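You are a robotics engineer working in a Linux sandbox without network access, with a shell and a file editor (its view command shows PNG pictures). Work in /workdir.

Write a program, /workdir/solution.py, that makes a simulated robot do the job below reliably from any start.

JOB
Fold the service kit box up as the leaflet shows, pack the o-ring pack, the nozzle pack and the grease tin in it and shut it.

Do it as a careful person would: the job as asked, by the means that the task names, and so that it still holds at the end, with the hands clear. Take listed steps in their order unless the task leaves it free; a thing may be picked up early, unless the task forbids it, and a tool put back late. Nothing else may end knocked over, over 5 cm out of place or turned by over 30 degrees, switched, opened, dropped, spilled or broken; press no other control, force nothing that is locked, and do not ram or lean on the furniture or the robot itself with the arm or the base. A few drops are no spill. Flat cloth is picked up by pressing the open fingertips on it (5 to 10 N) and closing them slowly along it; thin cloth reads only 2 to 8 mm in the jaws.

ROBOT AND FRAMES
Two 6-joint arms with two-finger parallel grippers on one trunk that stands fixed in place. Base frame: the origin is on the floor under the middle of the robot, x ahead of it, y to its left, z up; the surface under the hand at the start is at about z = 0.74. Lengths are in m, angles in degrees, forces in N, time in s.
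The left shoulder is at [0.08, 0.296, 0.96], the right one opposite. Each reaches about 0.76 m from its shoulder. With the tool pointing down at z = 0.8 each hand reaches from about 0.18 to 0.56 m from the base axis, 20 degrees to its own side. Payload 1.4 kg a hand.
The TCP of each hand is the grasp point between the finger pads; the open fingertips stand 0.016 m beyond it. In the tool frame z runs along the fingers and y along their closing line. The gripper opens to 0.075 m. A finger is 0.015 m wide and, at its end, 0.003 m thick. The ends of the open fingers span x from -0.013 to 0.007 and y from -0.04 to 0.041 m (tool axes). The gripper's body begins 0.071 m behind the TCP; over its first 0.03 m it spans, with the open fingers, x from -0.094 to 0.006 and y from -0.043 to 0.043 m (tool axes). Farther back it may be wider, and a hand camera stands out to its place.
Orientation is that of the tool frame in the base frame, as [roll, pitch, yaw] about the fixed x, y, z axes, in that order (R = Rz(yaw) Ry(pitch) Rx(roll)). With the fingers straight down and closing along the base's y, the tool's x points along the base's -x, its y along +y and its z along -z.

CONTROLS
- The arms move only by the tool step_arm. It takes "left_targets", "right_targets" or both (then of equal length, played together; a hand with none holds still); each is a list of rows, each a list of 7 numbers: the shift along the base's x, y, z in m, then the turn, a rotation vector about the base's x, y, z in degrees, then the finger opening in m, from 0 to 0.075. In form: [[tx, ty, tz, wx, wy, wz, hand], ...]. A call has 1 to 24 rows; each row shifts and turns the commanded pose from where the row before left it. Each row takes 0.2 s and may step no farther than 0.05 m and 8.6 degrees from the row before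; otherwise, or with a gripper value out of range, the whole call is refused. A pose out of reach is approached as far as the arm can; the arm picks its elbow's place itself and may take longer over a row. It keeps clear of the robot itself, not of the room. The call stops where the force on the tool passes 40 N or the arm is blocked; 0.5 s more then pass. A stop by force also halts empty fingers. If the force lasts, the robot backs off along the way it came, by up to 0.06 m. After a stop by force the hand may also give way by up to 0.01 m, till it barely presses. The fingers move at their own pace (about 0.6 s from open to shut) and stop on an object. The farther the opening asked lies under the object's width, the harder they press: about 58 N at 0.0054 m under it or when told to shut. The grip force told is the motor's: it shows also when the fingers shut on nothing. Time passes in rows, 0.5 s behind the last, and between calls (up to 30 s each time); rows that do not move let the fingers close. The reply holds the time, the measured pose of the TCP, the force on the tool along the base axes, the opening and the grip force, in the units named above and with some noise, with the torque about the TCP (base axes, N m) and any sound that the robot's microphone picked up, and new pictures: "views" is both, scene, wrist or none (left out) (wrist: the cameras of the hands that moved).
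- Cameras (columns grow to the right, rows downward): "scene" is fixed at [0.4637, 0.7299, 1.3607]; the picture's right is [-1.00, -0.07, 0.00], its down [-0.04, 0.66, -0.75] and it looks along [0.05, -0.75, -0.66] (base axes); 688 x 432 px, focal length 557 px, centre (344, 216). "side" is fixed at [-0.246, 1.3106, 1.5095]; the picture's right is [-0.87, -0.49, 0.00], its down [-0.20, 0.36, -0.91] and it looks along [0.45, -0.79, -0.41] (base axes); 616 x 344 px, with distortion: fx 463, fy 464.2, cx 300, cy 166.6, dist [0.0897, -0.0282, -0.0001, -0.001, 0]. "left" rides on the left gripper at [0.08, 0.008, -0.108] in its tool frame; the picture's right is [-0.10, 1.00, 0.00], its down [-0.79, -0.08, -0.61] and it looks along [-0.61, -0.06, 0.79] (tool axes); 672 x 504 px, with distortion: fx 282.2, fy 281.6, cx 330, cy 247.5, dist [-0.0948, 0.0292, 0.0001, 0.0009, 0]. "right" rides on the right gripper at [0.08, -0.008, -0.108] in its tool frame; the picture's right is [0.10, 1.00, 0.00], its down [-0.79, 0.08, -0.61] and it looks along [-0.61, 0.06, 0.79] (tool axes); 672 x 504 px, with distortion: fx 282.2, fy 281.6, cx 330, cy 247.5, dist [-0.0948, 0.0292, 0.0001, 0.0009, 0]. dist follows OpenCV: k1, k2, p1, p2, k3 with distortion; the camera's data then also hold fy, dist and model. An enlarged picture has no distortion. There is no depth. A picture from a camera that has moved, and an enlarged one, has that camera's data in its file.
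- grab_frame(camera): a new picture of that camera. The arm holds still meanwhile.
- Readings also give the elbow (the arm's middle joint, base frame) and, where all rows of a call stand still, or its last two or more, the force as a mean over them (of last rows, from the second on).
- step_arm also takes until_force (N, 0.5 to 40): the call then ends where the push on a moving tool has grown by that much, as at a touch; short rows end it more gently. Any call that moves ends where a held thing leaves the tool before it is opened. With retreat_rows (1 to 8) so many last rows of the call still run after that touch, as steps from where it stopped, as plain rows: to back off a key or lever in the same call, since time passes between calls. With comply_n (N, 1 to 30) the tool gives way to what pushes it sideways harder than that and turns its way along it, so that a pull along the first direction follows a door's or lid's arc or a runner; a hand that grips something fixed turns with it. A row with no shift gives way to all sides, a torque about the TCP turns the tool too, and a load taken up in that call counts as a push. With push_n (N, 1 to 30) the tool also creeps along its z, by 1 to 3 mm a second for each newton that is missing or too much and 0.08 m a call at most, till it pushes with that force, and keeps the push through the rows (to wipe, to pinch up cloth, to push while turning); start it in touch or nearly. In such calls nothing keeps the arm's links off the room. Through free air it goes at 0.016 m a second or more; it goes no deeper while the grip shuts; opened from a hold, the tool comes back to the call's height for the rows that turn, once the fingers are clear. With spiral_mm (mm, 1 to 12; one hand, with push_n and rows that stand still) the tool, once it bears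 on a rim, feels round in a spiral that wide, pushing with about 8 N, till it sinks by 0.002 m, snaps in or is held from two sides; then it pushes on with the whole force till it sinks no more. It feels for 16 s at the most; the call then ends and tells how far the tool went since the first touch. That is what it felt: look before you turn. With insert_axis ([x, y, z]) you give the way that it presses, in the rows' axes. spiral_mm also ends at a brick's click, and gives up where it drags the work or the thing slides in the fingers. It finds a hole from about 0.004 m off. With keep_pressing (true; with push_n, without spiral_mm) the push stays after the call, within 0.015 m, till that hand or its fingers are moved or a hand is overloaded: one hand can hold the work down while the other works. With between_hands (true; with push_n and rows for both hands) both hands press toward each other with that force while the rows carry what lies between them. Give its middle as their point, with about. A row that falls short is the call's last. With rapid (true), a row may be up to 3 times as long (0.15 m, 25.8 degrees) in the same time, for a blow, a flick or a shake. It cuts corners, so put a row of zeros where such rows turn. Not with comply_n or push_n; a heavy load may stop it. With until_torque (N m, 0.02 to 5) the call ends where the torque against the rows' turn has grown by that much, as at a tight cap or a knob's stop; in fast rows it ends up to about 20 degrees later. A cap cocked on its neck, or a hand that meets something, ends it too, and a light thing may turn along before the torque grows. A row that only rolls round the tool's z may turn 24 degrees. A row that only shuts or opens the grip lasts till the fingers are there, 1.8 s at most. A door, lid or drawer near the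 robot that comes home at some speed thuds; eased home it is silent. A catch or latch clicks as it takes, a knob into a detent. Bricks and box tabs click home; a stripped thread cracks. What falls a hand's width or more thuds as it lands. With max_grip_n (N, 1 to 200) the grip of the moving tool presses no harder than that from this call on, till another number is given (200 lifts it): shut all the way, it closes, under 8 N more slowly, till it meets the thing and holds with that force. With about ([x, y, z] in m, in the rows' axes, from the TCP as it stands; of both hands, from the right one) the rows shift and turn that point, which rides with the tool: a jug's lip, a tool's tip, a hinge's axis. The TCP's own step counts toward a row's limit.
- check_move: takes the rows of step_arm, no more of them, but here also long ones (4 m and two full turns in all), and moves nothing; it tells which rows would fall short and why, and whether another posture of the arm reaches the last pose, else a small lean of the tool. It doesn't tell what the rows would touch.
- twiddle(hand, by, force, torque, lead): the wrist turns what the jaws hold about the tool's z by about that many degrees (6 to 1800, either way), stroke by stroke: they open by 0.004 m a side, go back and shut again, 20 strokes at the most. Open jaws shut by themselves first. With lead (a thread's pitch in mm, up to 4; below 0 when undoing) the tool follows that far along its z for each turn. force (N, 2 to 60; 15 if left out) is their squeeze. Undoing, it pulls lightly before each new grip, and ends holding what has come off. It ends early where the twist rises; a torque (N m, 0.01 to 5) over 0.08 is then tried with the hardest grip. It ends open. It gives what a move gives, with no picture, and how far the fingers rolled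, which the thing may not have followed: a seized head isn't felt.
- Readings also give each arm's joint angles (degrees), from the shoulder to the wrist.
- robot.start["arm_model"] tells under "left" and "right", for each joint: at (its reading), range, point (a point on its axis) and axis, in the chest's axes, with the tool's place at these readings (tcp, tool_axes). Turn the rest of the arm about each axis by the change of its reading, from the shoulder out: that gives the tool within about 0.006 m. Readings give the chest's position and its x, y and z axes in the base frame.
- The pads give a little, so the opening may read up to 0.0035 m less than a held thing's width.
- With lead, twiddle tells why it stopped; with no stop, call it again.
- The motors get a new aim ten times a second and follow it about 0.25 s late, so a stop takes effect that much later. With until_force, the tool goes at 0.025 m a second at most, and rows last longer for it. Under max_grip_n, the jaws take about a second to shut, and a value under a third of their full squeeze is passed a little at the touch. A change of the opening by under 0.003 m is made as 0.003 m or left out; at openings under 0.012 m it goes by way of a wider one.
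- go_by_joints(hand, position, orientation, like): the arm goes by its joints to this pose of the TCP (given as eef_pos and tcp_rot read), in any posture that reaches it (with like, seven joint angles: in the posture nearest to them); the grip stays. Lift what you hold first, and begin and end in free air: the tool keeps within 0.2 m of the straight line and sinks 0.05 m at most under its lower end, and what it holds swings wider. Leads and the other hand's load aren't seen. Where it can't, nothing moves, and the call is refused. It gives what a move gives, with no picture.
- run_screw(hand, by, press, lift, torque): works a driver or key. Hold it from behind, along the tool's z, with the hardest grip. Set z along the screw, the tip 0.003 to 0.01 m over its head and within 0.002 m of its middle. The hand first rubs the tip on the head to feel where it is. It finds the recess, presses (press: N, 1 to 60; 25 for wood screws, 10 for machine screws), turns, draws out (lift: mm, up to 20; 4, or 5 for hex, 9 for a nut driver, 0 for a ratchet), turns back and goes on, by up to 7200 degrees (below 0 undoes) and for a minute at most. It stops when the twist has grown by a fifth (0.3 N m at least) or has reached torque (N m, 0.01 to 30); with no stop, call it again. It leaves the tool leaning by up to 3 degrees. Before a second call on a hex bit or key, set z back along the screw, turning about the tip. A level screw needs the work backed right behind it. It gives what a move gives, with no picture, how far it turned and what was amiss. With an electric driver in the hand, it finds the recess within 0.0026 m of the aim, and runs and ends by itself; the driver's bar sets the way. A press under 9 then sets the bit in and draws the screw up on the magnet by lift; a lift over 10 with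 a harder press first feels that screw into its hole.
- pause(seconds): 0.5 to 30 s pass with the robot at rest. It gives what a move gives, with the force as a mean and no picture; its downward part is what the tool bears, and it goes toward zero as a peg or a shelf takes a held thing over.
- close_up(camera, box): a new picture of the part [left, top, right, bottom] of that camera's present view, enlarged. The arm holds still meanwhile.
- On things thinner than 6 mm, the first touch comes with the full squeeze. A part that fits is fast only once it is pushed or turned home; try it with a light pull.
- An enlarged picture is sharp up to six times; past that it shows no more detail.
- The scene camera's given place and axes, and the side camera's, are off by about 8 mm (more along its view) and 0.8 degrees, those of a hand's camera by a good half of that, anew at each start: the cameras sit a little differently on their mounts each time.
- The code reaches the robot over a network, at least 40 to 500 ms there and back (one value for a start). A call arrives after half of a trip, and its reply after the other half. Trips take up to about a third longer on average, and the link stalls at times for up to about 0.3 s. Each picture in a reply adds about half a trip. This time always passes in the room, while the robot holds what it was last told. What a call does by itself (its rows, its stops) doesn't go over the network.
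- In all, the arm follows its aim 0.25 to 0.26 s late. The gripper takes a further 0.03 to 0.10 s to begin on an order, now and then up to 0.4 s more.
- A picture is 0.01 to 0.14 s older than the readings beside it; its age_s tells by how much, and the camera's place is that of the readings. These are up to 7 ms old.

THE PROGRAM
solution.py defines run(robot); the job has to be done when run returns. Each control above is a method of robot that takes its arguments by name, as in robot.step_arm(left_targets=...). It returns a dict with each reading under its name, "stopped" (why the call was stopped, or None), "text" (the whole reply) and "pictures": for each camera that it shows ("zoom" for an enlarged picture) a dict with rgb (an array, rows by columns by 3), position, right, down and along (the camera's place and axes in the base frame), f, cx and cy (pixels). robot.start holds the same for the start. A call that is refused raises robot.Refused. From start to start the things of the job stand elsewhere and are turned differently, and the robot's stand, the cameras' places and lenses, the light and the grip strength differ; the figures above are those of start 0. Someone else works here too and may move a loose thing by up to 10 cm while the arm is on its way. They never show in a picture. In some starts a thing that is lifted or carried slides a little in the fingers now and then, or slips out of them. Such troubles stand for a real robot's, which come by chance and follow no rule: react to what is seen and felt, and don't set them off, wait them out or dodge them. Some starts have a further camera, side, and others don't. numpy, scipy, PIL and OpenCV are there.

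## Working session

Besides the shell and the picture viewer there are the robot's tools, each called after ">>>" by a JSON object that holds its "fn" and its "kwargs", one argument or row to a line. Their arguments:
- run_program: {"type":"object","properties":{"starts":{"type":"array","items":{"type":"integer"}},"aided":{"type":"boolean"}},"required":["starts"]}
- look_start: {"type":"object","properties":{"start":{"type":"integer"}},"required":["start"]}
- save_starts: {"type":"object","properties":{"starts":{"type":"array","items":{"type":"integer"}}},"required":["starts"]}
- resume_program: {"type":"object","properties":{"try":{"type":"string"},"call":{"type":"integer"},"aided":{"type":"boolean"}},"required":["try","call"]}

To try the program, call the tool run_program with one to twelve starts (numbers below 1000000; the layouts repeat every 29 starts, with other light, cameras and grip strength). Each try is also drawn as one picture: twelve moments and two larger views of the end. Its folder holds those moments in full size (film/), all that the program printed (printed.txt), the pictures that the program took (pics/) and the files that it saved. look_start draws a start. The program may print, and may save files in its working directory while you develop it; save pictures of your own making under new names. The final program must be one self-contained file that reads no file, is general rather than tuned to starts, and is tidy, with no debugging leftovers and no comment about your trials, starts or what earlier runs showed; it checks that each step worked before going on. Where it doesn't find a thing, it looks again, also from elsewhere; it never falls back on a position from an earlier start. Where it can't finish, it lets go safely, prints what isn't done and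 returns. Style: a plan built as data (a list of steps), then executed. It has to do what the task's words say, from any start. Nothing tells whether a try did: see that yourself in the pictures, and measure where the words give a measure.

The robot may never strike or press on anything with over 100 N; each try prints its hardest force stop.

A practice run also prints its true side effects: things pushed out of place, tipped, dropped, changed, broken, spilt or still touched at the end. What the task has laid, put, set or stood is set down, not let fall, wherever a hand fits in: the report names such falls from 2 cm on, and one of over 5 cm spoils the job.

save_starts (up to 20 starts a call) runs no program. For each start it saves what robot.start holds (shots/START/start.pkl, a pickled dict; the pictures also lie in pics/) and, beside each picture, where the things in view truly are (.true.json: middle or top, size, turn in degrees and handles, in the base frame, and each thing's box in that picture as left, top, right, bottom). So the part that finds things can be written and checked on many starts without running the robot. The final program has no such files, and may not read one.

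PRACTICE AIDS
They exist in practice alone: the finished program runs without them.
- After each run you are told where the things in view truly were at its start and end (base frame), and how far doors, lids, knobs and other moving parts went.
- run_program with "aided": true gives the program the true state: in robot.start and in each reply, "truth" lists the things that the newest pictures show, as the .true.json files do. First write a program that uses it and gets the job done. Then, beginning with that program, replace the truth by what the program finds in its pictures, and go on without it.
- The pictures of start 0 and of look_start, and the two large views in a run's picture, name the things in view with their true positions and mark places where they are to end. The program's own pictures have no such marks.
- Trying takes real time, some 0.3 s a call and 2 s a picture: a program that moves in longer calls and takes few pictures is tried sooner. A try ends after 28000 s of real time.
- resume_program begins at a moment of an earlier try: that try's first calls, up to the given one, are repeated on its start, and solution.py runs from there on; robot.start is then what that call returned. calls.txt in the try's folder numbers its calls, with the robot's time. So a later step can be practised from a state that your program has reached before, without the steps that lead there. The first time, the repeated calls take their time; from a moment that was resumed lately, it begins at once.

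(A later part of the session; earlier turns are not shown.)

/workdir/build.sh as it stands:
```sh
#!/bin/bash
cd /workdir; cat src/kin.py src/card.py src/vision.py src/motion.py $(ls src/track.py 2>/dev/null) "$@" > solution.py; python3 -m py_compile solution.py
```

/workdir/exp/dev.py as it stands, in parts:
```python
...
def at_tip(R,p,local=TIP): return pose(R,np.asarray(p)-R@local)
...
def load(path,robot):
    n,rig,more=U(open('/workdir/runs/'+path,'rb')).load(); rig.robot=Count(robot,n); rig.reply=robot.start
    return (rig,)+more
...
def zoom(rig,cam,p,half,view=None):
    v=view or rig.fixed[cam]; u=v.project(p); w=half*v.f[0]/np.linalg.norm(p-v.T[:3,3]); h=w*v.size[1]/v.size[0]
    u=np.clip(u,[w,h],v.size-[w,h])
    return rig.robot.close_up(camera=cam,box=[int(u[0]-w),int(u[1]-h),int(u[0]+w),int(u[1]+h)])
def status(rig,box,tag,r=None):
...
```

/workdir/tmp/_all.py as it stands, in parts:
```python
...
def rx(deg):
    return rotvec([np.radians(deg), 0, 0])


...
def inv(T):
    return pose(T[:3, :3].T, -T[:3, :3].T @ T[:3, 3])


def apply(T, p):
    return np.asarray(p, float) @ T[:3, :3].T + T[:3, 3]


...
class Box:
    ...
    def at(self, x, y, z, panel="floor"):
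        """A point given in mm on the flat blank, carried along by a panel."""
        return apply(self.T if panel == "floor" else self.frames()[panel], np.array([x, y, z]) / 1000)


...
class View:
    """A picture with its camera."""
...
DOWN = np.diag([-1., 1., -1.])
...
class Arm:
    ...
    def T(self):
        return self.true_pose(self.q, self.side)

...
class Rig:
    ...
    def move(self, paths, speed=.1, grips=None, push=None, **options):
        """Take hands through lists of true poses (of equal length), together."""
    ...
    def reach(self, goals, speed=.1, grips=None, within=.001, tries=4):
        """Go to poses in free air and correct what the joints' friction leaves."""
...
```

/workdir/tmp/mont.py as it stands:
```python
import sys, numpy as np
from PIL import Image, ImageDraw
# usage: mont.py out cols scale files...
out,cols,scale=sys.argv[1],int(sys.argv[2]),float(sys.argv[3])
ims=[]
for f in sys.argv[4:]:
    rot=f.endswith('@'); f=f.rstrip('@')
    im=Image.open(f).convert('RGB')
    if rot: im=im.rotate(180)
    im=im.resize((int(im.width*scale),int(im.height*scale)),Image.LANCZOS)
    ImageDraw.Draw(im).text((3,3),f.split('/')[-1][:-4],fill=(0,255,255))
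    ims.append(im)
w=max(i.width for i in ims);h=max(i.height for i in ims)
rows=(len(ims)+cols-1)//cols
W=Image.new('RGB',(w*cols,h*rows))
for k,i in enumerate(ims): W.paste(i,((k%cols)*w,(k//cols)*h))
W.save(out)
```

>>> {"fn": "run_program", "kwargs": {
  "starts": [2],
  "aided": true
}}

```text
start 2: the program ran to its end; ended at 90 s after 63 calls; force stops 0; side effects: kit mailer is still touched; picture: runs/010_start2/film.png
truly, at the start (base frame, m): service kit box middle [0.372, -0.001, 0.741], turned -94.0 degrees; o-ring pack middle [0.488, 0.232, 0.749], turned -163.0 degrees; service kit box inside top [0.374, -0.001, 0.743], turned -94.0 degrees; nozzle pack middle [0.469, -0.18, 0.749], turned 25.0 degrees; grease tin middle [0.334, -0.26, 0.749], turned -130.0 degrees; service kit box right front ear middle [0.27, -0.103, 0.741], turned to -0.0 degrees (shut 90.0, open 0.0); service kit box left front ear middle [0.286, 0.115, 0.741], turned to -0.0 degrees (shut 90.0, open 0.0); service kit box right side middle [0.364, -0.11, 0.741], turned to 0.0 degrees (shut 90.0, open 0.0); service kit box left side middle [0.38, 0.108, 0.741], turned to 0.0 degrees (shut 90.0, open 0.0); service kit box front wall middle [0.281, 0.006, 0.741], turned to -0.0 degrees (shut 90.0, open 0.0); service kit box wall top middle [0.255, 0.008, 0.741], turned to -0.0 degrees (shut 90.0, open 0.0); service kit box inner wall middle [0.23, 0.01, 0.741], turned to 0.0 degrees (shut 90.0, open 0.0); service kit box left back ear middle [0.471, 0.101, 0.741], turned to 0.0 degrees (shut 90.0, open 0.0); service kit box right back ear middle [0.455, -0.116, 0.741], turned to 0.0 degrees (shut 90.0, open 0.0); service kit box back wall middle [0.464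, -0.008, 0.741], turned to -0.0 degrees (shut 90.0, open 0.0); service kit box left lid wing middle [0.56, 0.084, 0.741], turned to 0.0 degrees (shut 90.0, open 0.0)
truly, at the end (base frame, m): service kit box middle [0.372, -0.001, 0.741], turned -94.0 degrees; o-ring pack middle [0.488, 0.232, 0.749], turned -163.0 degrees; service kit box inside top [0.374, -0.001, 0.743], turned -94.0 degrees; nozzle pack middle [0.469, -0.18, 0.749], turned 25.0 degrees; grease tin middle [0.334, -0.26, 0.749], turned -130.0 degrees; service kit box left side middle [0.38, 0.108, 0.742], turned to 0.1 degrees (shut 90.0, open 0.0); service kit box front wall middle [0.281, 0.006, 0.741], turned to 0.0 degrees (shut 90.0, open 0.0); service kit box back wall middle [0.464, -0.008, 0.741], turned to 0.0 degrees (shut 90.0, open 0.0); service kit box right side middle [0.364, -0.11, 0.741], turned to 0.0 degrees (shut 90.0, open 0.0); service kit box wall top middle [0.255, 0.008, 0.742], turned to -0.0 degrees (shut 90.0, open 0.0); service kit box left back ear middle [0.471, 0.101, 0.742], turned to 0.1 degrees (shut 90.0, open 0.0); service kit box left front ear middle [0.286, 0.115, 0.742], turned to 0.0 degrees (shut 90.0, open 0.0); service kit box right back ear middle [0.455, -0.117, 0.742], turned to 0.0 degrees (shut 90.0, open 0.0); service kit box right front ear middle [0.27, -0.103, 0.742], turned to -0.0 degrees (shut 90.0, open 0.0); service kit box inner wall middle [0.23, 0.009, 0.742], turned to -0.0 degrees (shut 90.0, open 0.0); service kit box lid middle [0.55, -0.014, 0.741], turned to -0.0 degrees (shut 90.0, open 0.0)
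truly, parts that move: service kit box right front ear turns from 90 (shut) to 0 (open) degrees: -0 at the start, -0 to -0 on the way, -0 at the end; service kit box left front ear turns from 90 (shut) to 0 (open) degrees: -0 at the start, -0 to -0 on the way, 0 at the end; service kit box right side turns from 90 (shut) to 0 (open) degrees: 0 at the start, 0 to 0 on the way, 0 at the end; service kit box left side turns from 90 (shut) to 0 (open) degrees: 0 at the start, 0 to 0.1 on the way, 0.1 at the end; service kit box front wall turns from 90 (shut) to 0 (open) degrees: -0 at the start, -0 to -0 on the way, 0 at the end; service kit box wall top turns from 90 (shut) to 0 (open) degrees: -0 at the start, -0 to -0 on the way, -0 at the end; service kit box inner wall turns from 90 (shut) to 0 (open) degrees: 0 at the start, 0 to 0 on the way, -0 at the end; service kit box left back ear turns from 90 (shut) to 0 (open) degrees: 0 at the start, 0 to 0.1 on the way, 0.1 at the end
calib [1, 1] [0.2 0.4 0.5 0.3 0.3 0.3 0.2 1.1 0.8 0.1 0.3] [ 5.1 -0.3  0.   0.   0.  -0.4]
checkpoint cal call 33
above r[-0.3 -9.4 11.8] o0.0 F[-0.3 -0.6 -4.4]
z8 r[ 0.8 -9.8  7.6] o0.0 F[ 2.1 -0.3  2.3]
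z5 r[-0.4 -9.7  4.5] o0.0 F[ 0.7 -0.7  2.7]
z3 r[ -0.2 -10.6   3.6] o0.0 F[-7.8 -3.9  1.3]
z1 r[ -0.2 -10.3   3.4] o0.0 F[-0.2  1.2  3.4]
z-1 r[ -0.6 -10.1   3. ] o0.0 F[-0.4 -2.3  7. ]
push4 r[ -1.  -10.7   2.3] o0.0 F[-0.4 -0.5  8.6]
push8 r[ -1.  -11.    1.7] o0.0 F[ 2.9  0.2 11.3]
push12 r[ -1.5 -11.4   1.1] o0.0 F[ 0.8 -0.7 16.4]
push6 r[ -1.1 -10.9   1.9] o0.0 F[-0.2 -1.6 11.7]
above [  0.6 138.5  10.7] l[  0.6 125.4  19.8] o30.6 F[ 5.1 -0.6 -1.9] r[ -1.  -10.9   1.9] o0.0 F[-1.9 -2.3 11. ]
down [ -3.8 140.6   0.9] l[ -3.7 127.3   9.9] o30.1 F[-1.3 -0.5  8.2] r[ -1.  -10.9   1.9] o0.0 F[ 0.1 -1.4 10.8] {} box[ 4.9 -0.   1. ] yaw-94.0 tilt0
in [ -0.9 130.8   1.4] l[ -1.  117.7  10.6] o30.6 F[-7.7  6.2  5.2] r[ -1.  -11.    1.9] o0.0 F[-0.5 -1.6 11.7] {} box[ 4.9 -0.   1. ] yaw-94.0 tilt0
ang10 [ -2.8 119.2  10.6] l[ -2.9 106.4  20.1] o30.6 F[ 5.1  0.8 -3.4] r[ -1.1 -11.    1.9] o0.0 F[-0.9 -1.3 10.8] {} box[ 4.9 -0.   1. ] yaw-94.0 tilt0
ang25 [  4.5 112.1  23.8] l[ 4.1 99.5 33.7] o30.6 F[ 0.1 -0.2 -5.2] r[ -1.1 -11.    1.9] o0.0 F[-0.5 -1.3 12. ] {} box[ 4.9 -0.   1. ] yaw-94.0 tilt0
ang45 [  7.5 102.8  38.5] l[ 7.  90.3 48.5] o30.6 F[ 1.3 -0.  -4.2] r[ -1.1 -11.    1.9] o0.0 F[-0.4 -1.6 11.8] {} box[ 4.9 -0.   1. ] yaw-94.0 tilt0
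away [  0.7 160.6  40.6] l[  0.6 147.5  49.7] o30.6 F[-0.5 -1.1 -4.2] r[ -1.1 -10.9   1.9] o0.0 F[-0.3 -2.2 10.9] {} box[ 4.9 -0.   1. ] yaw-94.0 tilt0
```

```bash
cd /workdir; d=runs/010_start2; python3 tmp/mont.py tmp/a.png 2 1 $(ls $d/pics/*zoom.png | tail -6 | head -4)
```

```text
(no output)
```

View /workdir/tmp/a.png

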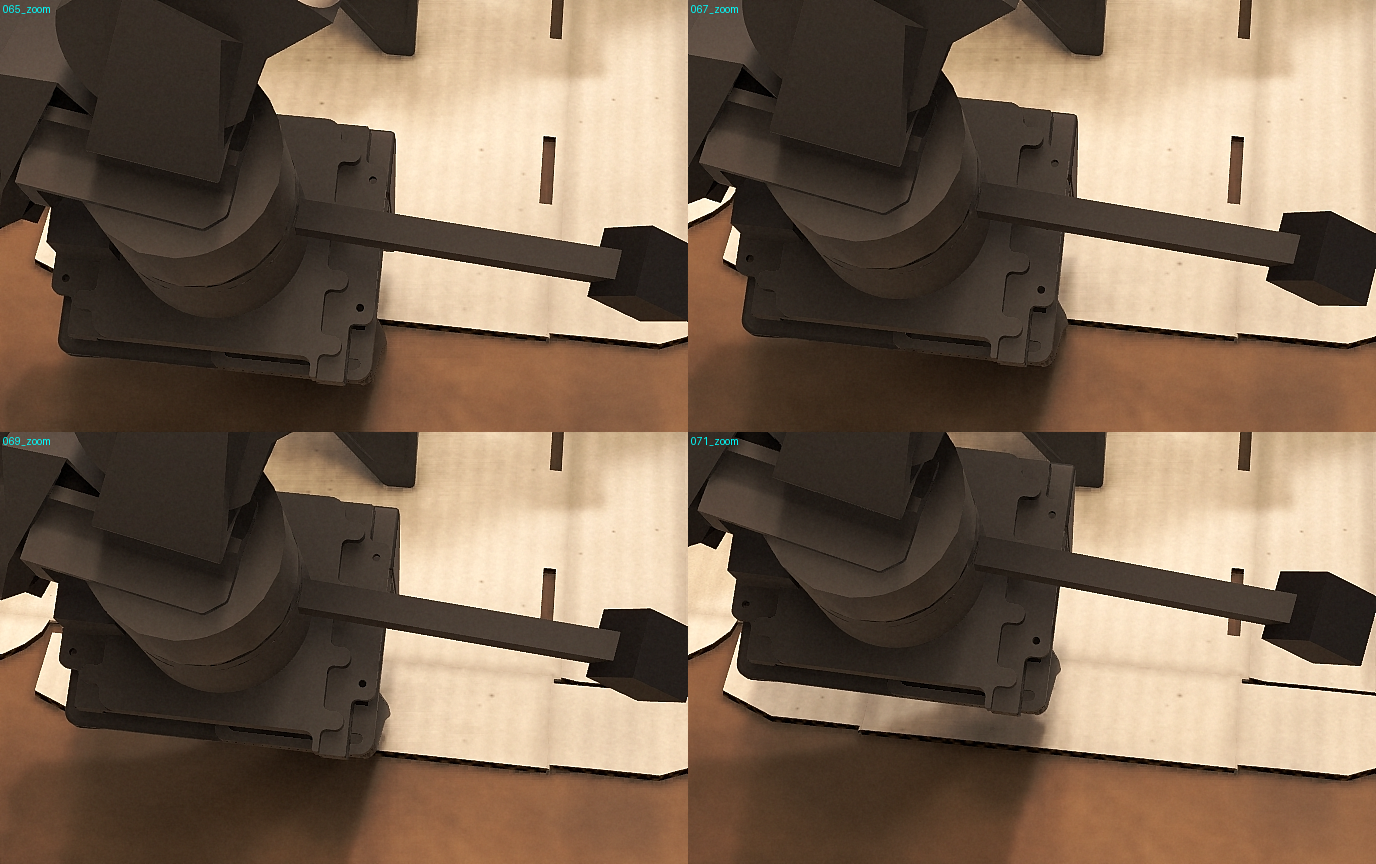

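```bash
cd /workdir; cat >> exp/dev.py <<'EOF'
def handzoom(rig,h,p,half=.04):
    v=View(rig.robot.start['pictures'][h]) if False else None
    a=rig.arms[h]; v=View(dict(rgb=np.zeros((504,672,3),np.uint8),f=282.2,cx=330,cy=247.5,position=[0,0,0],right=[1,0,0],down=[0,1,0],along=[0,0,1]),a.camera)
    return zoom(rig,h,p,half,v)
EOF
cat > exp/e5.py <<'EOF'
def run(robot):
    rig,box=load('010_start2/ck_cal.pkl',robot); L,R=rig.arms['left'],rig.arms['right']; B=box.T[:3,:3]
    Rh=B@rx(15)@DOWN
    rig.reach({'right':at_tip(Rh,box.at(0,20,12))},grips={'right':0.0})
    rig.move({'right':[at_tip(Rh,box.at(0,20,3))]},.02,push={'right':np.array([0,0,-8])})
    op=.03; F=np.array([0,op/2+.001,.016])
    def st(tag,pic=True):
        r=handzoom(rig,'left',apply(L.T,F),.03) if pic else None
        status(rig,box,tag+' %s'%(apply(inv(box.T),apply(L.T,F))*1000),r)
    for tilt in (35,55):
        Rs=B@rx(-tilt)@DOWN
        rig.reach({'left':at_tip(Rs,box.at(0,137,8),F)},grips={'left':op})
        rig.move({'left':[at_tip(Rs,box.at(0,137,0),F)]},.02); st('down')
        for f in (2,4,6):
            rig.move({'left':[at_tip(Rs,box.at(0,131,0.5),F)]},.02,push={'left':B@[0,-f,-0.5]}); st(f'in{f}',f>2)
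        for z in (2,4,6,9):
            rig.move({'left':[at_tip(Rs,box.at(0,130,z),F)]},.02,push={'left':B@[0,-6,0]}); st(f'z{z}',z<9)
        rig.move({'left':[at_tip(Rs,box.at(0,160,40),F)]},.03); st('away',False)
EOF
./build.sh exp/dev.py exp/e5.py
```

```text
(no output)
```

>>> {"fn": "resume_program", "kwargs": {
  "try": "010_start2",
  "call": 33,
  "aided": true
}}

```text
start 2: the program ran to its end; ended at 97 s after 39 calls; force stops 0; side effects: kit mailer is still touched; picture: runs/011_start2/film.png
truly, at the start (base frame, m): service kit box middle [0.372, -0.001, 0.741], turned -94.0 degrees; o-ring pack middle [0.488, 0.232, 0.749], turned -163.0 degrees; service kit box inside top [0.374, -0.001, 0.743], turned -94.0 degrees; nozzle pack middle [0.469, -0.18, 0.749], turned 25.0 degrees; grease tin middle [0.334, -0.26, 0.749], turned -130.0 degrees; service kit box right front ear middle [0.27, -0.103, 0.741], turned to -0.0 degrees (shut 90.0, open 0.0); service kit box left front ear middle [0.286, 0.115, 0.741], turned to -0.0 degrees (shut 90.0, open 0.0); service kit box right side middle [0.364, -0.11, 0.741], turned to 0.0 degrees (shut 90.0, open 0.0); service kit box left side middle [0.38, 0.108, 0.741], turned to 0.0 degrees (shut 90.0, open 0.0); service kit box front wall middle [0.281, 0.006, 0.741], turned to -0.0 degrees (shut 90.0, open 0.0); service kit box wall top middle [0.255, 0.008, 0.741], turned to -0.0 degrees (shut 90.0, open 0.0); service kit box inner wall middle [0.23, 0.01, 0.741], turned to 0.0 degrees (shut 90.0, open 0.0); service kit box left back ear middle [0.471, 0.101, 0.741], turned to 0.0 degrees (shut 90.0, open 0.0); service kit box right back ear middle [0.455, -0.116, 0.741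], turned to 0.0 degrees (shut 90.0, open 0.0); service kit box back wall middle [0.464, -0.008, 0.741], turned to -0.0 degrees (shut 90.0, open 0.0); service kit box left lid wing middle [0.56, 0.084, 0.741], turned to 0.0 degrees (shut 90.0, open 0.0)
truly, at the end (base frame, m): service kit box middle [0.372, -0.002, 0.741], turned -94.0 degrees; o-ring pack middle [0.488, 0.232, 0.749], turned -163.0 degrees; service kit box inside top [0.374, -0.002, 0.743], turned -94.0 degrees; nozzle pack middle [0.469, -0.18, 0.749], turned 25.0 degrees; grease tin middle [0.334, -0.26, 0.749], turned -130.0 degrees; service kit box left side middle [0.38, 0.107, 0.742], turned to 0.9 degrees (shut 90.0, open 0.0); service kit box front wall middle [0.281, 0.005, 0.741], turned to 0.0 degrees (shut 90.0, open 0.0); service kit box back wall middle [0.464, -0.009, 0.741], turned to 0.0 degrees (shut 90.0, open 0.0); service kit box wall top middle [0.255, 0.007, 0.742], turned to -0.0 degrees (shut 90.0, open 0.0); service kit box right side middle [0.364, -0.111, 0.742], turned to 0.0 degrees (shut 90.0, open 0.0); service kit box left back ear middle [0.471, 0.1, 0.742], turned to 0.1 degrees (shut 90.0, open 0.0); service kit box left front ear middle [0.286, 0.114, 0.742], turned to 0.0 degrees (shut 90.0, open 0.0); service kit box inner wall middle [0.229, 0.009, 0.742], turned to -0.0 degrees (shut 90.0, open 0.0); service kit box right back ear middle [0.455, -0.117, 0.742], turned to 0.0 degrees (shut 90.0, open 0.0); service kit box right front ear middle [0.27, -0.103, 0.742], turned to -0.0 degrees (shut 90.0, open 0.0); service kit box lid middle [0.55, -0.015, 0.742], turned to -0.0 degrees (shut 90.0, open 0.0)
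truly, parts that move: service kit box right front ear turns from 90 (shut) to 0 (open) degrees: -0 at the start, -0 to -0 on the way, -0 at the end; service kit box left front ear turns from 90 (shut) to 0 (open) degrees: -0 at the start, -0 to -0 on the way, 0 at the end; service kit box right side turns from 90 (shut) to 0 (open) degrees: 0 at the start, 0 to 0 on the way, 0 at the end; service kit box left side turns from 90 (shut) to 0 (open) degrees: 0 at the start, 0 to 4.1 on the way, 0.9 at the end; service kit box front wall turns from 90 (shut) to 0 (open) degrees: -0 at the start, -0 to -0 on the way, 0 at the end; service kit box wall top turns from 90 (shut) to 0 (open) degrees: -0 at the start, -0 to -0 on the way, -0 at the end; service kit box inner wall turns from 90 (shut) to 0 (open) degrees: 0 at the start, 0 to 0 on the way, -0 at the end; service kit box left back ear turns from 90 (shut) to 0 (open) degrees: 0 at the start, 0 to 0.1 on the way, 0.1 at the end
down [ -1.1 136.9   1.2] l[ -1.  123.8  10.4] o30.4 F[1.1 2.9 5.8] r[-1.7 12.6  1.5] o0.0 F[ 1.  -2.1 13.9] {} box[ 4.9 -0.   1. ] yaw-94.0 tilt0
in2 [ -0.8 131.    1.4] l[ -0.8 118.   10.7] o30.6 F[0.9 3.9 5.1] r[-1.7 12.5  1.5] o0.0 F[ 0.7 -1.3 13.1]
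in4 [ -0.1 130.3   1.6] l[ -0.  117.3  11. ] o30.8 F[-7.2  5.8  3.8] r[-1.7 12.5  1.5] o0.0 F[ 0.7 -0.3 13.2] {} box[ 4.9 -0.   1. ] yaw-94.0 tilt0
in6 [  0.2 129.5   1.8] l[  0.2 116.5  11.2] o30.8 F[-6.5  7.8  4.3] r[-1.7 12.5  1.5] o0.0 F[ 0.2 -1.7 12.9] {} box[ 4.9 -0.   1. ] yaw-94.0 tilt0
z2 [  0.3 129.7   2.4] l[  0.4 116.7  11.7] o31.1 F[ 0.2  7.1 -4.9] r[-1.7 12.3  1.5] o0.0 F[-0.3 -1.4 14.4] {} box[ 4.9 -0.   1. ] yaw-94.0 tilt0
z4 [  0.6 129.7   2.8] l[  0.7 116.7  12.1] o31.1 F[-0.4  7.6 -5.2] r[-1.7 12.3  1.5] o0.0 F[ 0.3 -1.7 14.6] {} box[ 4.9 -0.   1. ] yaw-94.0 tilt0
z6 [  0.1 107.4  16.3] l[-0.3 95.  26.4] o30.6 F[ 0.2  0.9 -3.7] r[-1.7 12.4  1.5] o0.0 F[-1.  -2.2 13.7] {} box[ 4.9 -0.   1. ] yaw-94.0 tilt0
z9 [ 2.6 97.6 23.5] l[ 2.1 85.8 34.2] o30.6 F[ 0.7  0.5 -3.7] r[-1.7 12.4  1.5] o0.0 F[-0.6 -1.2 14.5]
away [  1.2 161.   40.7] l[  1.2 147.9  49.9] o30.6 F[ 0.1 -1.  -3.3] r[-1.7 12.4  1.5] o0.0 F[-0.7 -2.2 13.8]
down [  3.5 136.5   2.2] l[  3.3 127.4  15.4] o30.4 F[-3.5 -1.6  4. ] r[-1.7 12.4  1.5] o0.0 F[-0.3 -3.2 14. ] {} box[ 4.9 -0.   1. ] yaw-94.0 tilt0
in2 [ -0.9 131.1   2.5] l[ -0.9 122.   15.7] o30.6 F[ 5.9  6.9 -3. ] r[-1.7 12.3  1.5] o0.0 F[-1.  -2.9 13.4]
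in4 [  5.  130.4   2.4] l[  4.8 121.3  15.6] o30.6 F[-5.   5.5  4.4] r[-1.7 12.3  1.5] o0.0 F[-1.  -2.8 13.8] {} box[ 4.9 -0.   1. ] yaw-94.0 tilt0
in6 [  1.7 129.7   2.8] l[  1.7 120.7  16. ] o30.6 F[ 4.7  8.6 -3.1] r[-2.  12.1  1.5] o0.0 F[-1.3 -2.9 14.3] {} box[ 5. -1.  1.] yaw-94.0 tilt0
z2 [  0.6 129.4   3. ] l[  0.6 120.4  16.2] o30.8 F[ 5.8  9.5 -4.1] r[-2.  12.1  1.6] o0.0 F[-0.8 -3.3 13.5] {} box[ 5. -1.  1.] yaw-94.0 tilt0
z4 [  0.4 129.5   4.1] l[  0.4 120.5  17.3] o30.8 F[ 4.7  8.5 -5.9] r[-2.  12.1  1.6] o0.0 F[-1.4 -2.8 13.3] {} box[ 5. -1.  1.] yaw-94.0 tilt0
z6 [  0.4 129.1   5.2] l[  0.3 120.1  18.4] o30.8 F[ 5.7  8.7 -5.5] r[-2.1 12.   1.6] o0.0 F[-1.2 -2.7 14. ] {'left side': 1.2} box[ 5. -1.  1.] yaw-94.0 tilt0
z9 [ -0.  128.8   7.7] l[ -0.1 119.8  20.9] o30.8 F[-1.2  7.  -5.5] r[-2.  12.   1.6] o0.0 F[-0.2 -2.7 13.1]
away [  0.7 160.4  40.3] l[  0.6 151.2  53.4] o30.6 F[-0.4 -0.9 -3.8] r[-2.  12.1  1.6] o0.0 F[-0.4 -2.6 15. ]
```

```bash
cd /workdir; d=runs/011_start2; python3 tmp/mont.py tmp/a.png 4 0.6 $(ls $d/pics/*zoom.png | tail -12)
```

```text
(no output)
```

View /workdir/tmp/a.png

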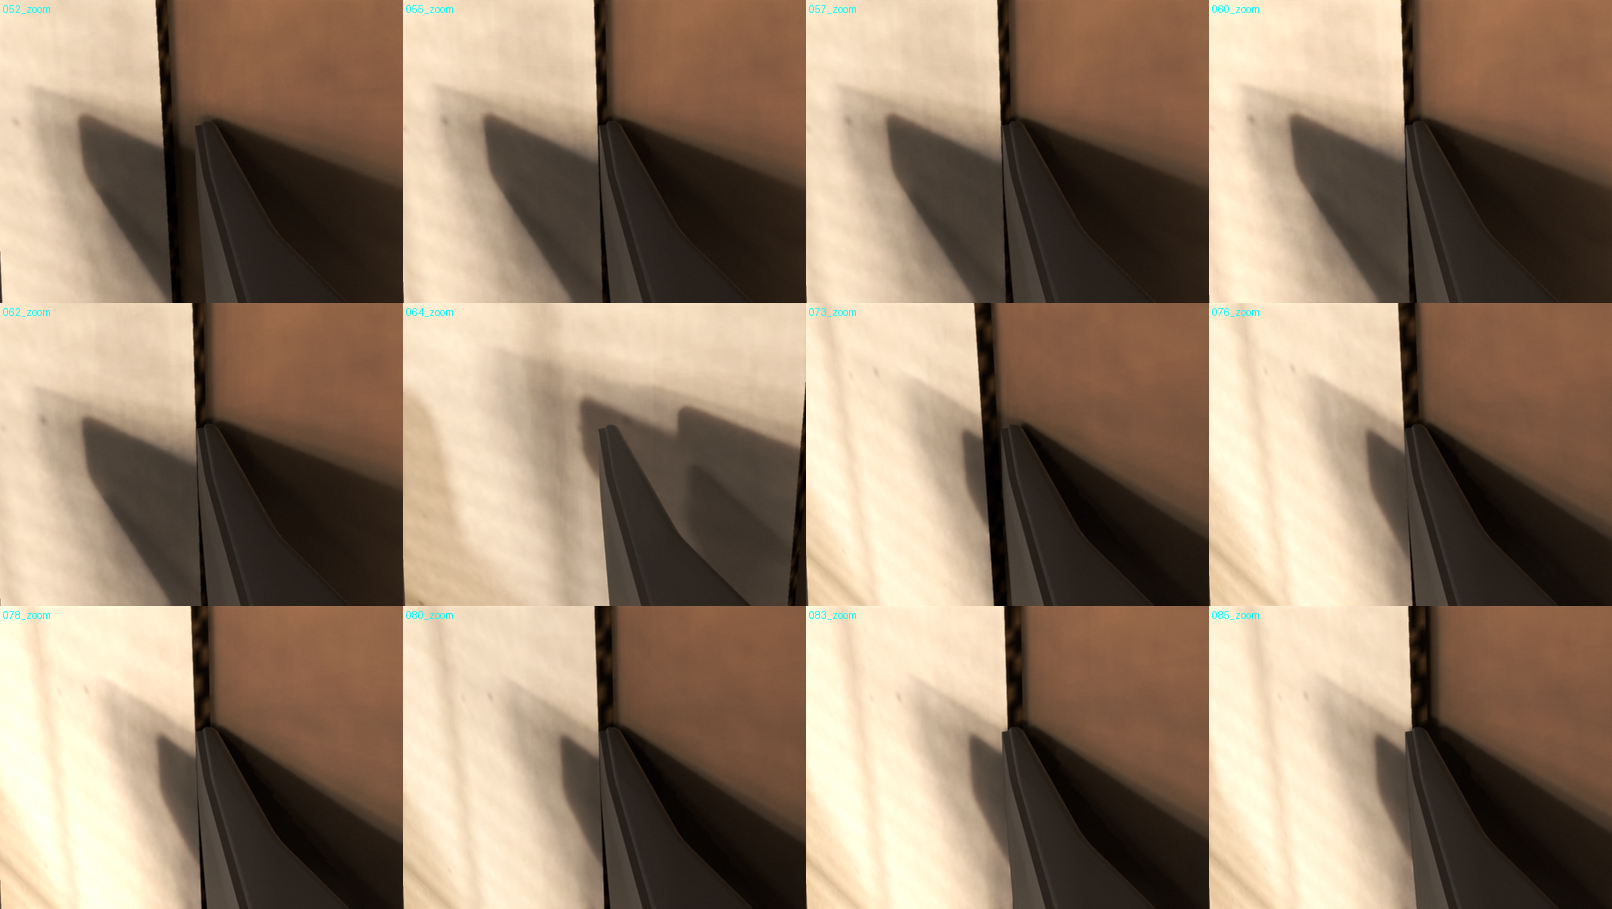

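```bash
cd /workdir; ls; ls runs | tail -5; cat build.sh; cat src/kin.py src/card.py
```

```text
__pycache__
build.sh
exp
pics
runs
shots
solution.py
src
start0
tmp
007_start0
008_start0
009_start2
010_start2
011_start2
#!/bin/bash
cd /workdir; cat src/kin.py src/card.py src/vision.py src/motion.py $(ls src/track.py 2>/dev/null) "$@" > solution.py; python3 -m py_compile solution.py
import numpy as np
import cv2
from scipy.ndimage import map_coordinates
from scipy.optimize import least_squares
from scipy.spatial.transform import Rotation

HANDS = ("left", "right")


def rotvec(v):
    return cv2.Rodrigues(np.asarray(v, float))[0]


def logrot(R):
    return Rotation.from_matrix(R).as_rotvec()


def rx(deg):
    return rotvec([np.radians(deg), 0, 0])


def ry(deg):
    return rotvec([0, np.radians(deg), 0])


def rz(deg):
    return rotvec([0, 0, np.radians(deg)])


def pose(R=None, p=(0, 0, 0)):
    T = np.eye(4)
    if R is not None:
        T[:3, :3] = R
    T[:3, 3] = p
    return T


def inv(T):
    return pose(T[:3, :3].T, -T[:3, :3].T @ T[:3, 3])


def apply(T, p):
    return np.asarray(p, float) @ T[:3, :3].T + T[:3, 3]


def turn_about(point, axis, rad):
    R = rotvec(np.asarray(axis, float) * rad)
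    return pose(R, point - R @ point)


def unit(v):
    v = np.asarray(v, float)
    return v / np.linalg.norm(v)


def difference(A, B):
    """Shift and rotation vector that lead from pose A to pose B."""
    return np.r_[B[:3, 3] - A[:3, 3], logrot(B[:3, :3] @ A[:3, :3].T)]


def shifted(T, d):
    return pose(rotvec(d[3:]) @ T[:3, :3], T[:3, 3] + d[:3])


class Chain:
    """Kinematics of one arm, from the model that the robot reports."""

    REAL = [0, 1, 3, 4, 5, 6]

    def __init__(self, start, hand):
        m = start["arm_model"][hand]
        chest = pose(np.array(start["chest axes"]).T, start["chest position"])
        self.q0 = np.radians(np.array(m["at"])[self.REAL])
        self.limits = np.radians(np.array(m["range"])[self.REAL])
        self.points = apply(chest, np.array(m["point"])[self.REAL])
        self.axes = np.array([unit(chest[:3, :3] @ m["axis"][i]) for i in self.REAL])
        tool = Rotation.from_matrix(np.array(m["tool_axes"]).T).as_matrix()
        self.tool = chest @ pose(tool, m["tcp"])

    def frames(self, q):
        T, points, axes = np.eye(4), [], []
        for point, axis, dq in zip(self.points, self.axes, q - self.q0):
            points.append(apply(T, point))
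            axes.append(T[:3, :3] @ axis)
            T = T @ turn_about(point, axis, dq)
        return T @ self.tool, np.array(points), np.array(axes)

    def fk(self, q):
        return self.frames(q)[0]

    def jacobian(self, q):
        T, points, axes = self.frames(q)
        return T, np.vstack([np.cross(axes, T[:3, 3] - points).T, axes.T])

    def ik(self, goal, q):
        """Joint angles for a pose, and the error that is left (m, with 0.2 m a radian)."""
        weight = np.array([1, 1, 1, .2, .2, .2])
        q = np.array(q, float)
        for _ in range(60):
            T, J = self.jacobian(q)
            e = difference(T, goal) * weight
            if np.linalg.norm(e) < 1e-5:
                break
            J = J * weight[:, None]
            dq = np.linalg.solve(J.T @ J + 1e-5 * np.eye(6), J.T @ e)
            dq *= min(1, .3 / max(np.abs(dq).max(), 1e-9))
            q = np.clip(q + dq, self.limits[:, 0], self.limits[:, 1])
        return q, float(np.linalg.norm(e))


# ---------------------------------------------------------------- the card
# Box frame: origin on the table under the middle of the floor, x from the front wall to the
# lid, y to the left, z up. Outlines are those of the flat blank, in mm.

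TABLE = 0.74
CARD = 0.003


def mirrored(points):
    return [(x, -y) for x, y in points[::-1]]


def both_halves(points):
    return points + mirrored(points)


def card_panels():
    """name: (parent, a point of the hinge, hinge axis, outline clockwise from above)."""
    panels = {
        "floor": (None, None, None, both_halves([(-69.1, 86.5), (69.1, 86.5)])),
        "front wall": ("floor", (-69.1, 0), (0, 1), both_halves([(-114.8, 87.9), (-69.1, 87.9)])),
        "wall top": ("front wall", (-114, 0), (0, 1), both_halves([(-120.9, 83.9), (-114, 83.9)])),
        "inner wall": ("wall top", (-120.9, 0), (0, 1), both_halves(
            [(-163.8, 31.3), (-166.8, 32.8), (-166.8, 63.7), (-163.8, 65.2), (-163.8, 80.9), (-120.9, 83.9)])),
        "back wall": ("floor", (69.1, 0), (0, -1), both_halves([(69.1, 86.7), (114.9, 86.7)])),
        "lid": ("back wall", (114, 0), (0, -1), both_halves([(114, 83), (243.6, 83)])),
        "tuck": ("lid", (242.6, 0), (0, -1), both_halves([(242.6, 77.9), (280.4, 65.8)])),
    }
    for hand, s in zip(HANDS, (1, -1)):
        for name, parent, point, axis, outline in (
                ("side", "floor", (0, 86.5), (s, 0), [(-66.3, 86.5), (-66.3, 131.8), (66.3, 131.8), (66.3, 86.5)]),
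                ("front ear", hand + " side", (-65.7, 110), (0, 1),
                 [(-65.7, 89.8), (-124.3, 89.8), (-124.3, 119.7), (-104.1, 129.8), (-65.7, 129.8)]),
                ("back ear", hand + " side", (65.7, 110), (0, -1),
                 [(65.7, 129.8), (98.7, 129.9), (119.1, 119.8), (119.1, 89.8), (65.7, 89.8)]),
                ("wing", "lid", (178, 82), (s, 0),
                 [(121, 82), (122.4, 89.8), (129.8, 99.9), (144.2, 110.4), (161.7, 119.4), (222.5, 119.4), (237, 82)])):
            panels[f"{hand} {name}"] = (parent, (point[0], s * point[1]), axis, outline if s > 0 else mirrored(outline))
    return panels


PANELS = card_panels()
HINGES = [name for name in PANELS if name != "floor"]
SLOT = [(-60, 29.4), (-60, 65.2), (-64.5, 65.2), (-64.5, 29.4)]


def hinge_line(name):
    _, point, axis, _ = PANELS[name]
    return np.array([point[0] / 1000, point[1] / 1000, CARD / 2]), np.array([axis[0], axis[1], 0.])


class Box:
    """Where the card lies and how far each of its creases is bent (degrees)."""

    def __init__(self, T, angles=None):
        self.T = T
        self.angles = dict.fromkeys(HINGES, 0.) | (angles or {})

    def bent(self, angles):
        return Box(self.T, self.angles | angles)

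    def frames(self):
        """For each panel, the pose that takes points of the flat blank to the base frame."""
        F = {"floor": self.T}
        for name in HINGES:
            F[name] = F[PANELS[name][0]] @ turn_about(*hinge_line(name), np.radians(self.angles[name]))
        return F

    def at(self, x, y, z, panel="floor"):
        """A point given in mm on the flat blank, carried along by a panel."""
        return apply(self.T if panel == "floor" else self.frames()[panel], np.array([x, y, z]) / 1000)
```

```bash
cd /workdir; cat src/vision.py src/motion.py
```

```text
# ---------------------------------------------------------------- seeing the card

class View:
    """A picture with its camera."""

    def __init__(self, picture, T=None):
        self.rgb = picture["rgb"]
        self.f = np.array([picture["f"], picture.get("fy", picture["f"])])
        self.c = np.array([picture["cx"], picture["cy"]])
        self.dist = np.array(picture.get("dist", np.zeros(5)), float)
        axes = np.array([picture["right"], picture["down"], picture["along"]]).T
        self.told = pose(Rotation.from_matrix(axes).as_matrix(), picture["position"])
        self.T = self.told if T is None else T
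        self.size = np.array(self.rgb.shape[1::-1])
        self.white = cv2.GaussianBlur(self.rgb.min(2).astype(np.float32) / 255, (0, 0), .6)
        self.hidden = np.zeros(self.rgb.shape[:2], np.uint8)

    def project(self, points, T=None):
        """Pixels of points; those behind the camera land far outside the picture."""
        p = apply(inv(self.T if T is None else T), points)
        x = p[..., :2] / np.maximum(p[..., 2:], 1e-3)
        r2 = np.minimum((x ** 2).sum(-1, keepdims=True), 3)
        k1, k2, p1, p2, _ = self.dist
        skew = 2 * x[..., :1] * x[..., 1:] * [p1, p2] + (r2 + 2 * x ** 2) * [p2, p1]
        return (x * (1 + k1 * r2 + k2 * r2 ** 2) + skew) * self.f + self.c - .5

    def rays(self, pixels):
        K = np.array([[self.f[0], 0, self.c[0] - .5], [0, self.f[1], self.c[1] - .5], [0, 0, 1]])
        x = cv2.undistortPointsIter(np.asarray(pixels, float).reshape(-1, 1, 2), K, self.dist, None, None,
                                    (cv2.TERM_CRITERIA_COUNT, 20, 0))[:, 0]
        return np.c_[x, np.ones(len(x))] @ self.T[:3, :3].T

    def on_level(self, pixels, z):
        d = self.rays(pixels)
        return self.T[:3, 3] + d * ((z - self.T[2, 3]) / np.minimum(d[:, 2:], -1e-3))

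    def sample(self, image, pixels):
        p = np.asarray(pixels, np.float32)
        return map_coordinates(image, [p[..., 1], p[..., 0]], order=1, mode="nearest")

    def shows(self, pixels, margin=2):
        inside = ((pixels >= margin) & (pixels < self.size - 1 - margin)).all(-1)
        u = np.clip(np.round(pixels), 0, self.size - 1).astype(int)
        return inside & (self.hidden[u[..., 1], u[..., 0]] == 0)


# ---------------------------------------------------------------- moving the arms

DOWN = np.diag([-1., 1., -1.])
TIP = np.array([0, 0, .016])
OPEN = 0.075


def read_pose(reply, hand):
    R = Rotation.from_euler("xyz", reply[hand + "_tcp_rot"], degrees=True).as_matrix()
    return pose(R, reply[hand + "_eef_pos"])


class Unreachable(Exception):
    pass


class Arm:
    """One arm: its readings, their calibration, and the lead that its soft joints need."""

    FRICTION = np.radians([.43, .45, 1., 1.05, 1.1, .95])
    FRICTION_PER_LOAD = np.radians([0, .16, 0, 0, 0, 0])
    SAG = np.radians([0, -.25, -.15, 0, 0, 0])
    STIFFNESS = np.array([80., 80, 80, 10, 10, 10])
    BACKLASH = np.radians([.13, .1, .04, .06, .07, .08])

    def __init__(self, start, hand):
        self.hand = hand
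        self.chain = Chain(start, hand)
        self.q = self.chain.q0
        self.side = np.zeros(6)
        self.bias = np.zeros(6)
        self.aim = read_pose(start, hand)
        self.grip = start[hand + "_opening"]
        self.read(start)
        self.told_mount = inv(self.aim) @ View(start["pictures"][hand]).told
        self.mount = self.told_mount
        self.offsets = np.zeros(6)
        self.base = np.eye(4)
        self.flange = np.eye(4)

    def read(self, reply):
        q = self.chain.ik(read_pose(reply, self.hand), self.q)[0]
        self.moved, self.q = q - self.q, q
        self.opening = reply[self.hand + "_opening"]
        self.force = np.array(reply[self.hand + "_contact_force"])

    def true_pose(self, q, side=0):
        return self.base @ self.chain.fk(q + self.offsets - side * self.BACKLASH) @ self.flange

    @property
    def T(self):
        return self.true_pose(self.q, self.side)

    @property
    def camera(self):
        return self.T @ self.mount

    def joints_for(self, T, q, margin=4):
        q, error = self.chain.ik(inv(self.base) @ T @ inv(self.flange), q + self.offsets)
        q = q - self.offsets
        room = np.degrees(np.minimum(q - self.chain.limits[:, 0], self.chain.limits[:, 1] - q))
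        if error > 3e-4 or room.min() < margin:
            raise Unreachable(f"{self.hand} hand at {T[:3, 3].round(3)}, joints {np.degrees(q).round()}")
        return q

    def shoulder_load(self, q):
        T, P, A = self.chain.frames(q)
        masses = zip((1, .9, .6, .6), ((P[1] + P[2]) / 2, (P[2] + P[3]) / 2, (P[4] + P[5]) / 2, apply(T, [-.044, 0, -.1])))
        return abs(sum(np.cross(p - P[1], [0, 0, -9.8 * m]) @ A[1] for m, p in masses))

    def lead(self, q, side):
        return side * (self.FRICTION + self.FRICTION_PER_LOAD * self.shoulder_load(q)) + self.SAG + self.bias

    def aims_along(self, poses, push=None):
        """The commanded poses that make the tool follow these true poses, and the last sides."""
        q, side, aims = self.q, self.side.copy(), []
        turned = q - side * self.BACKLASH
        for T in poses:
            q = self.joints_for(T, q)
            step = q - turned
            side = np.where(step * side > 0, side, np.where(np.abs(step) > np.radians(.06), np.sign(step), side))
            turned = np.where(step * side > 0, q, turned)
            extra = 0
            if push is not None:
                extra = self.chain.jacobian(q)[1][:3].T @ push / self.STIFFNESS
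                side = np.where(np.abs(extra) > np.radians(.15), np.sign(extra), side)
            aims.append(self.chain.fk(q + side * self.BACKLASH + self.lead(q, side) + extra))
        return aims, side


def between(A, B, n):
    """Poses from A to B, the fingertips going straight."""
    tip = pose(None, TIP)
    d = difference(A @ tip, B @ tip)
    return [shifted(A @ tip, d * k / n) @ inv(tip) for k in range(1, n + 1)]


class Rig:
    """Both arms and the calls to the robot."""

    def __init__(self, robot):
        self.robot = robot
        self.reply = robot.start
        self.arms = {hand: Arm(robot.start, hand) for hand in HANDS}
        self.fixed = {name: View(p) for name, p in robot.start["pictures"].items() if name not in HANDS}

    def take(self, reply):
        self.reply = reply
        for arm in self.arms.values():
            arm.read(reply)
        return reply

    def move(self, paths, speed=.1, grips=None, push=None, **options):
        """Take hands through lists of true poses (of equal length), together."""
        grips, push = grips or {}, push or {}
        dense = {hand: [] for hand in paths}
        last = {hand: self.arms[hand].T for hand in paths}
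        for poses in zip(*paths.values()):
            steps = [difference(last[hand], T) for hand, T in zip(paths, poses)]
            length = max(max(np.linalg.norm(d[:3]), .12 * np.linalg.norm(d[3:]), speed * .2 * np.linalg.norm(d[3:]) / .11) for d in steps)
            n = max(1, int(np.ceil(length / (speed * .2))))
            for hand, T in zip(paths, poses):
                dense[hand] += between(last[hand], T, n)
                last[hand] = T
        aims, sides = {}, {}
        for hand in paths:
            aims[hand], sides[hand] = self.arms[hand].aims_along(dense[hand], push.get(hand))
        rows = {hand: [] for hand in paths}
        for goals in zip(*aims.values()):
            steps = [difference(self.arms[hand].aim, T) for hand, T in zip(paths, goals)]
            n = int(max(max(np.linalg.norm(d[:3]) / .048, np.degrees(np.linalg.norm(d[3:])) / 8.4) for d in steps)) + 1
            for hand, T, d in zip(paths, goals, steps):
                arm = self.arms[hand]
                arm.aim, arm.grip = T, grips.get(hand, arm.grip)
                rows[hand] += [[*map(float, d[:3] / n), *map(float, np.degrees(d[3:] / n)), float(arm.grip)]] * n
        for hand in paths:
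            rows[hand] += [[0, 0, 0, 0, 0, 0, float(self.arms[hand].grip)]] * (2 if len(rows[hand]) > 3 else 1)
        count = len(next(iter(rows.values())))
        for k in range(0, count, 24):
            self.take(self.robot.step_arm(**{hand + "_targets": rows[hand][k:k + 24] for hand in rows}, **options))
        for hand in paths:
            self.arms[hand].side = sides[hand]
        return self.reply

    def reach(self, goals, speed=.1, grips=None, within=.001, tries=4):
        """Go to poses in free air and correct what the joints' friction leaves."""
        self.move({hand: [T] for hand, T in goals.items()}, speed, grips)
        for _ in range(tries):
            off = {hand: [T] for hand, T in goals.items()
                   if np.linalg.norm(apply(self.arms[hand].T, TIP) - apply(T, TIP)) > within}
            if not off:
                break
            self.move(off, speed)

    def grip(self, grips, **options):
        for hand, opening in grips.items():
            self.arms[hand].grip = opening
        rows = {hand + "_targets": [[0, 0, 0, 0, 0, 0, float(opening)]] * 2 for hand, opening in grips.items()}
        return self.take(self.robot.step_arm(**rows, **options))
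```

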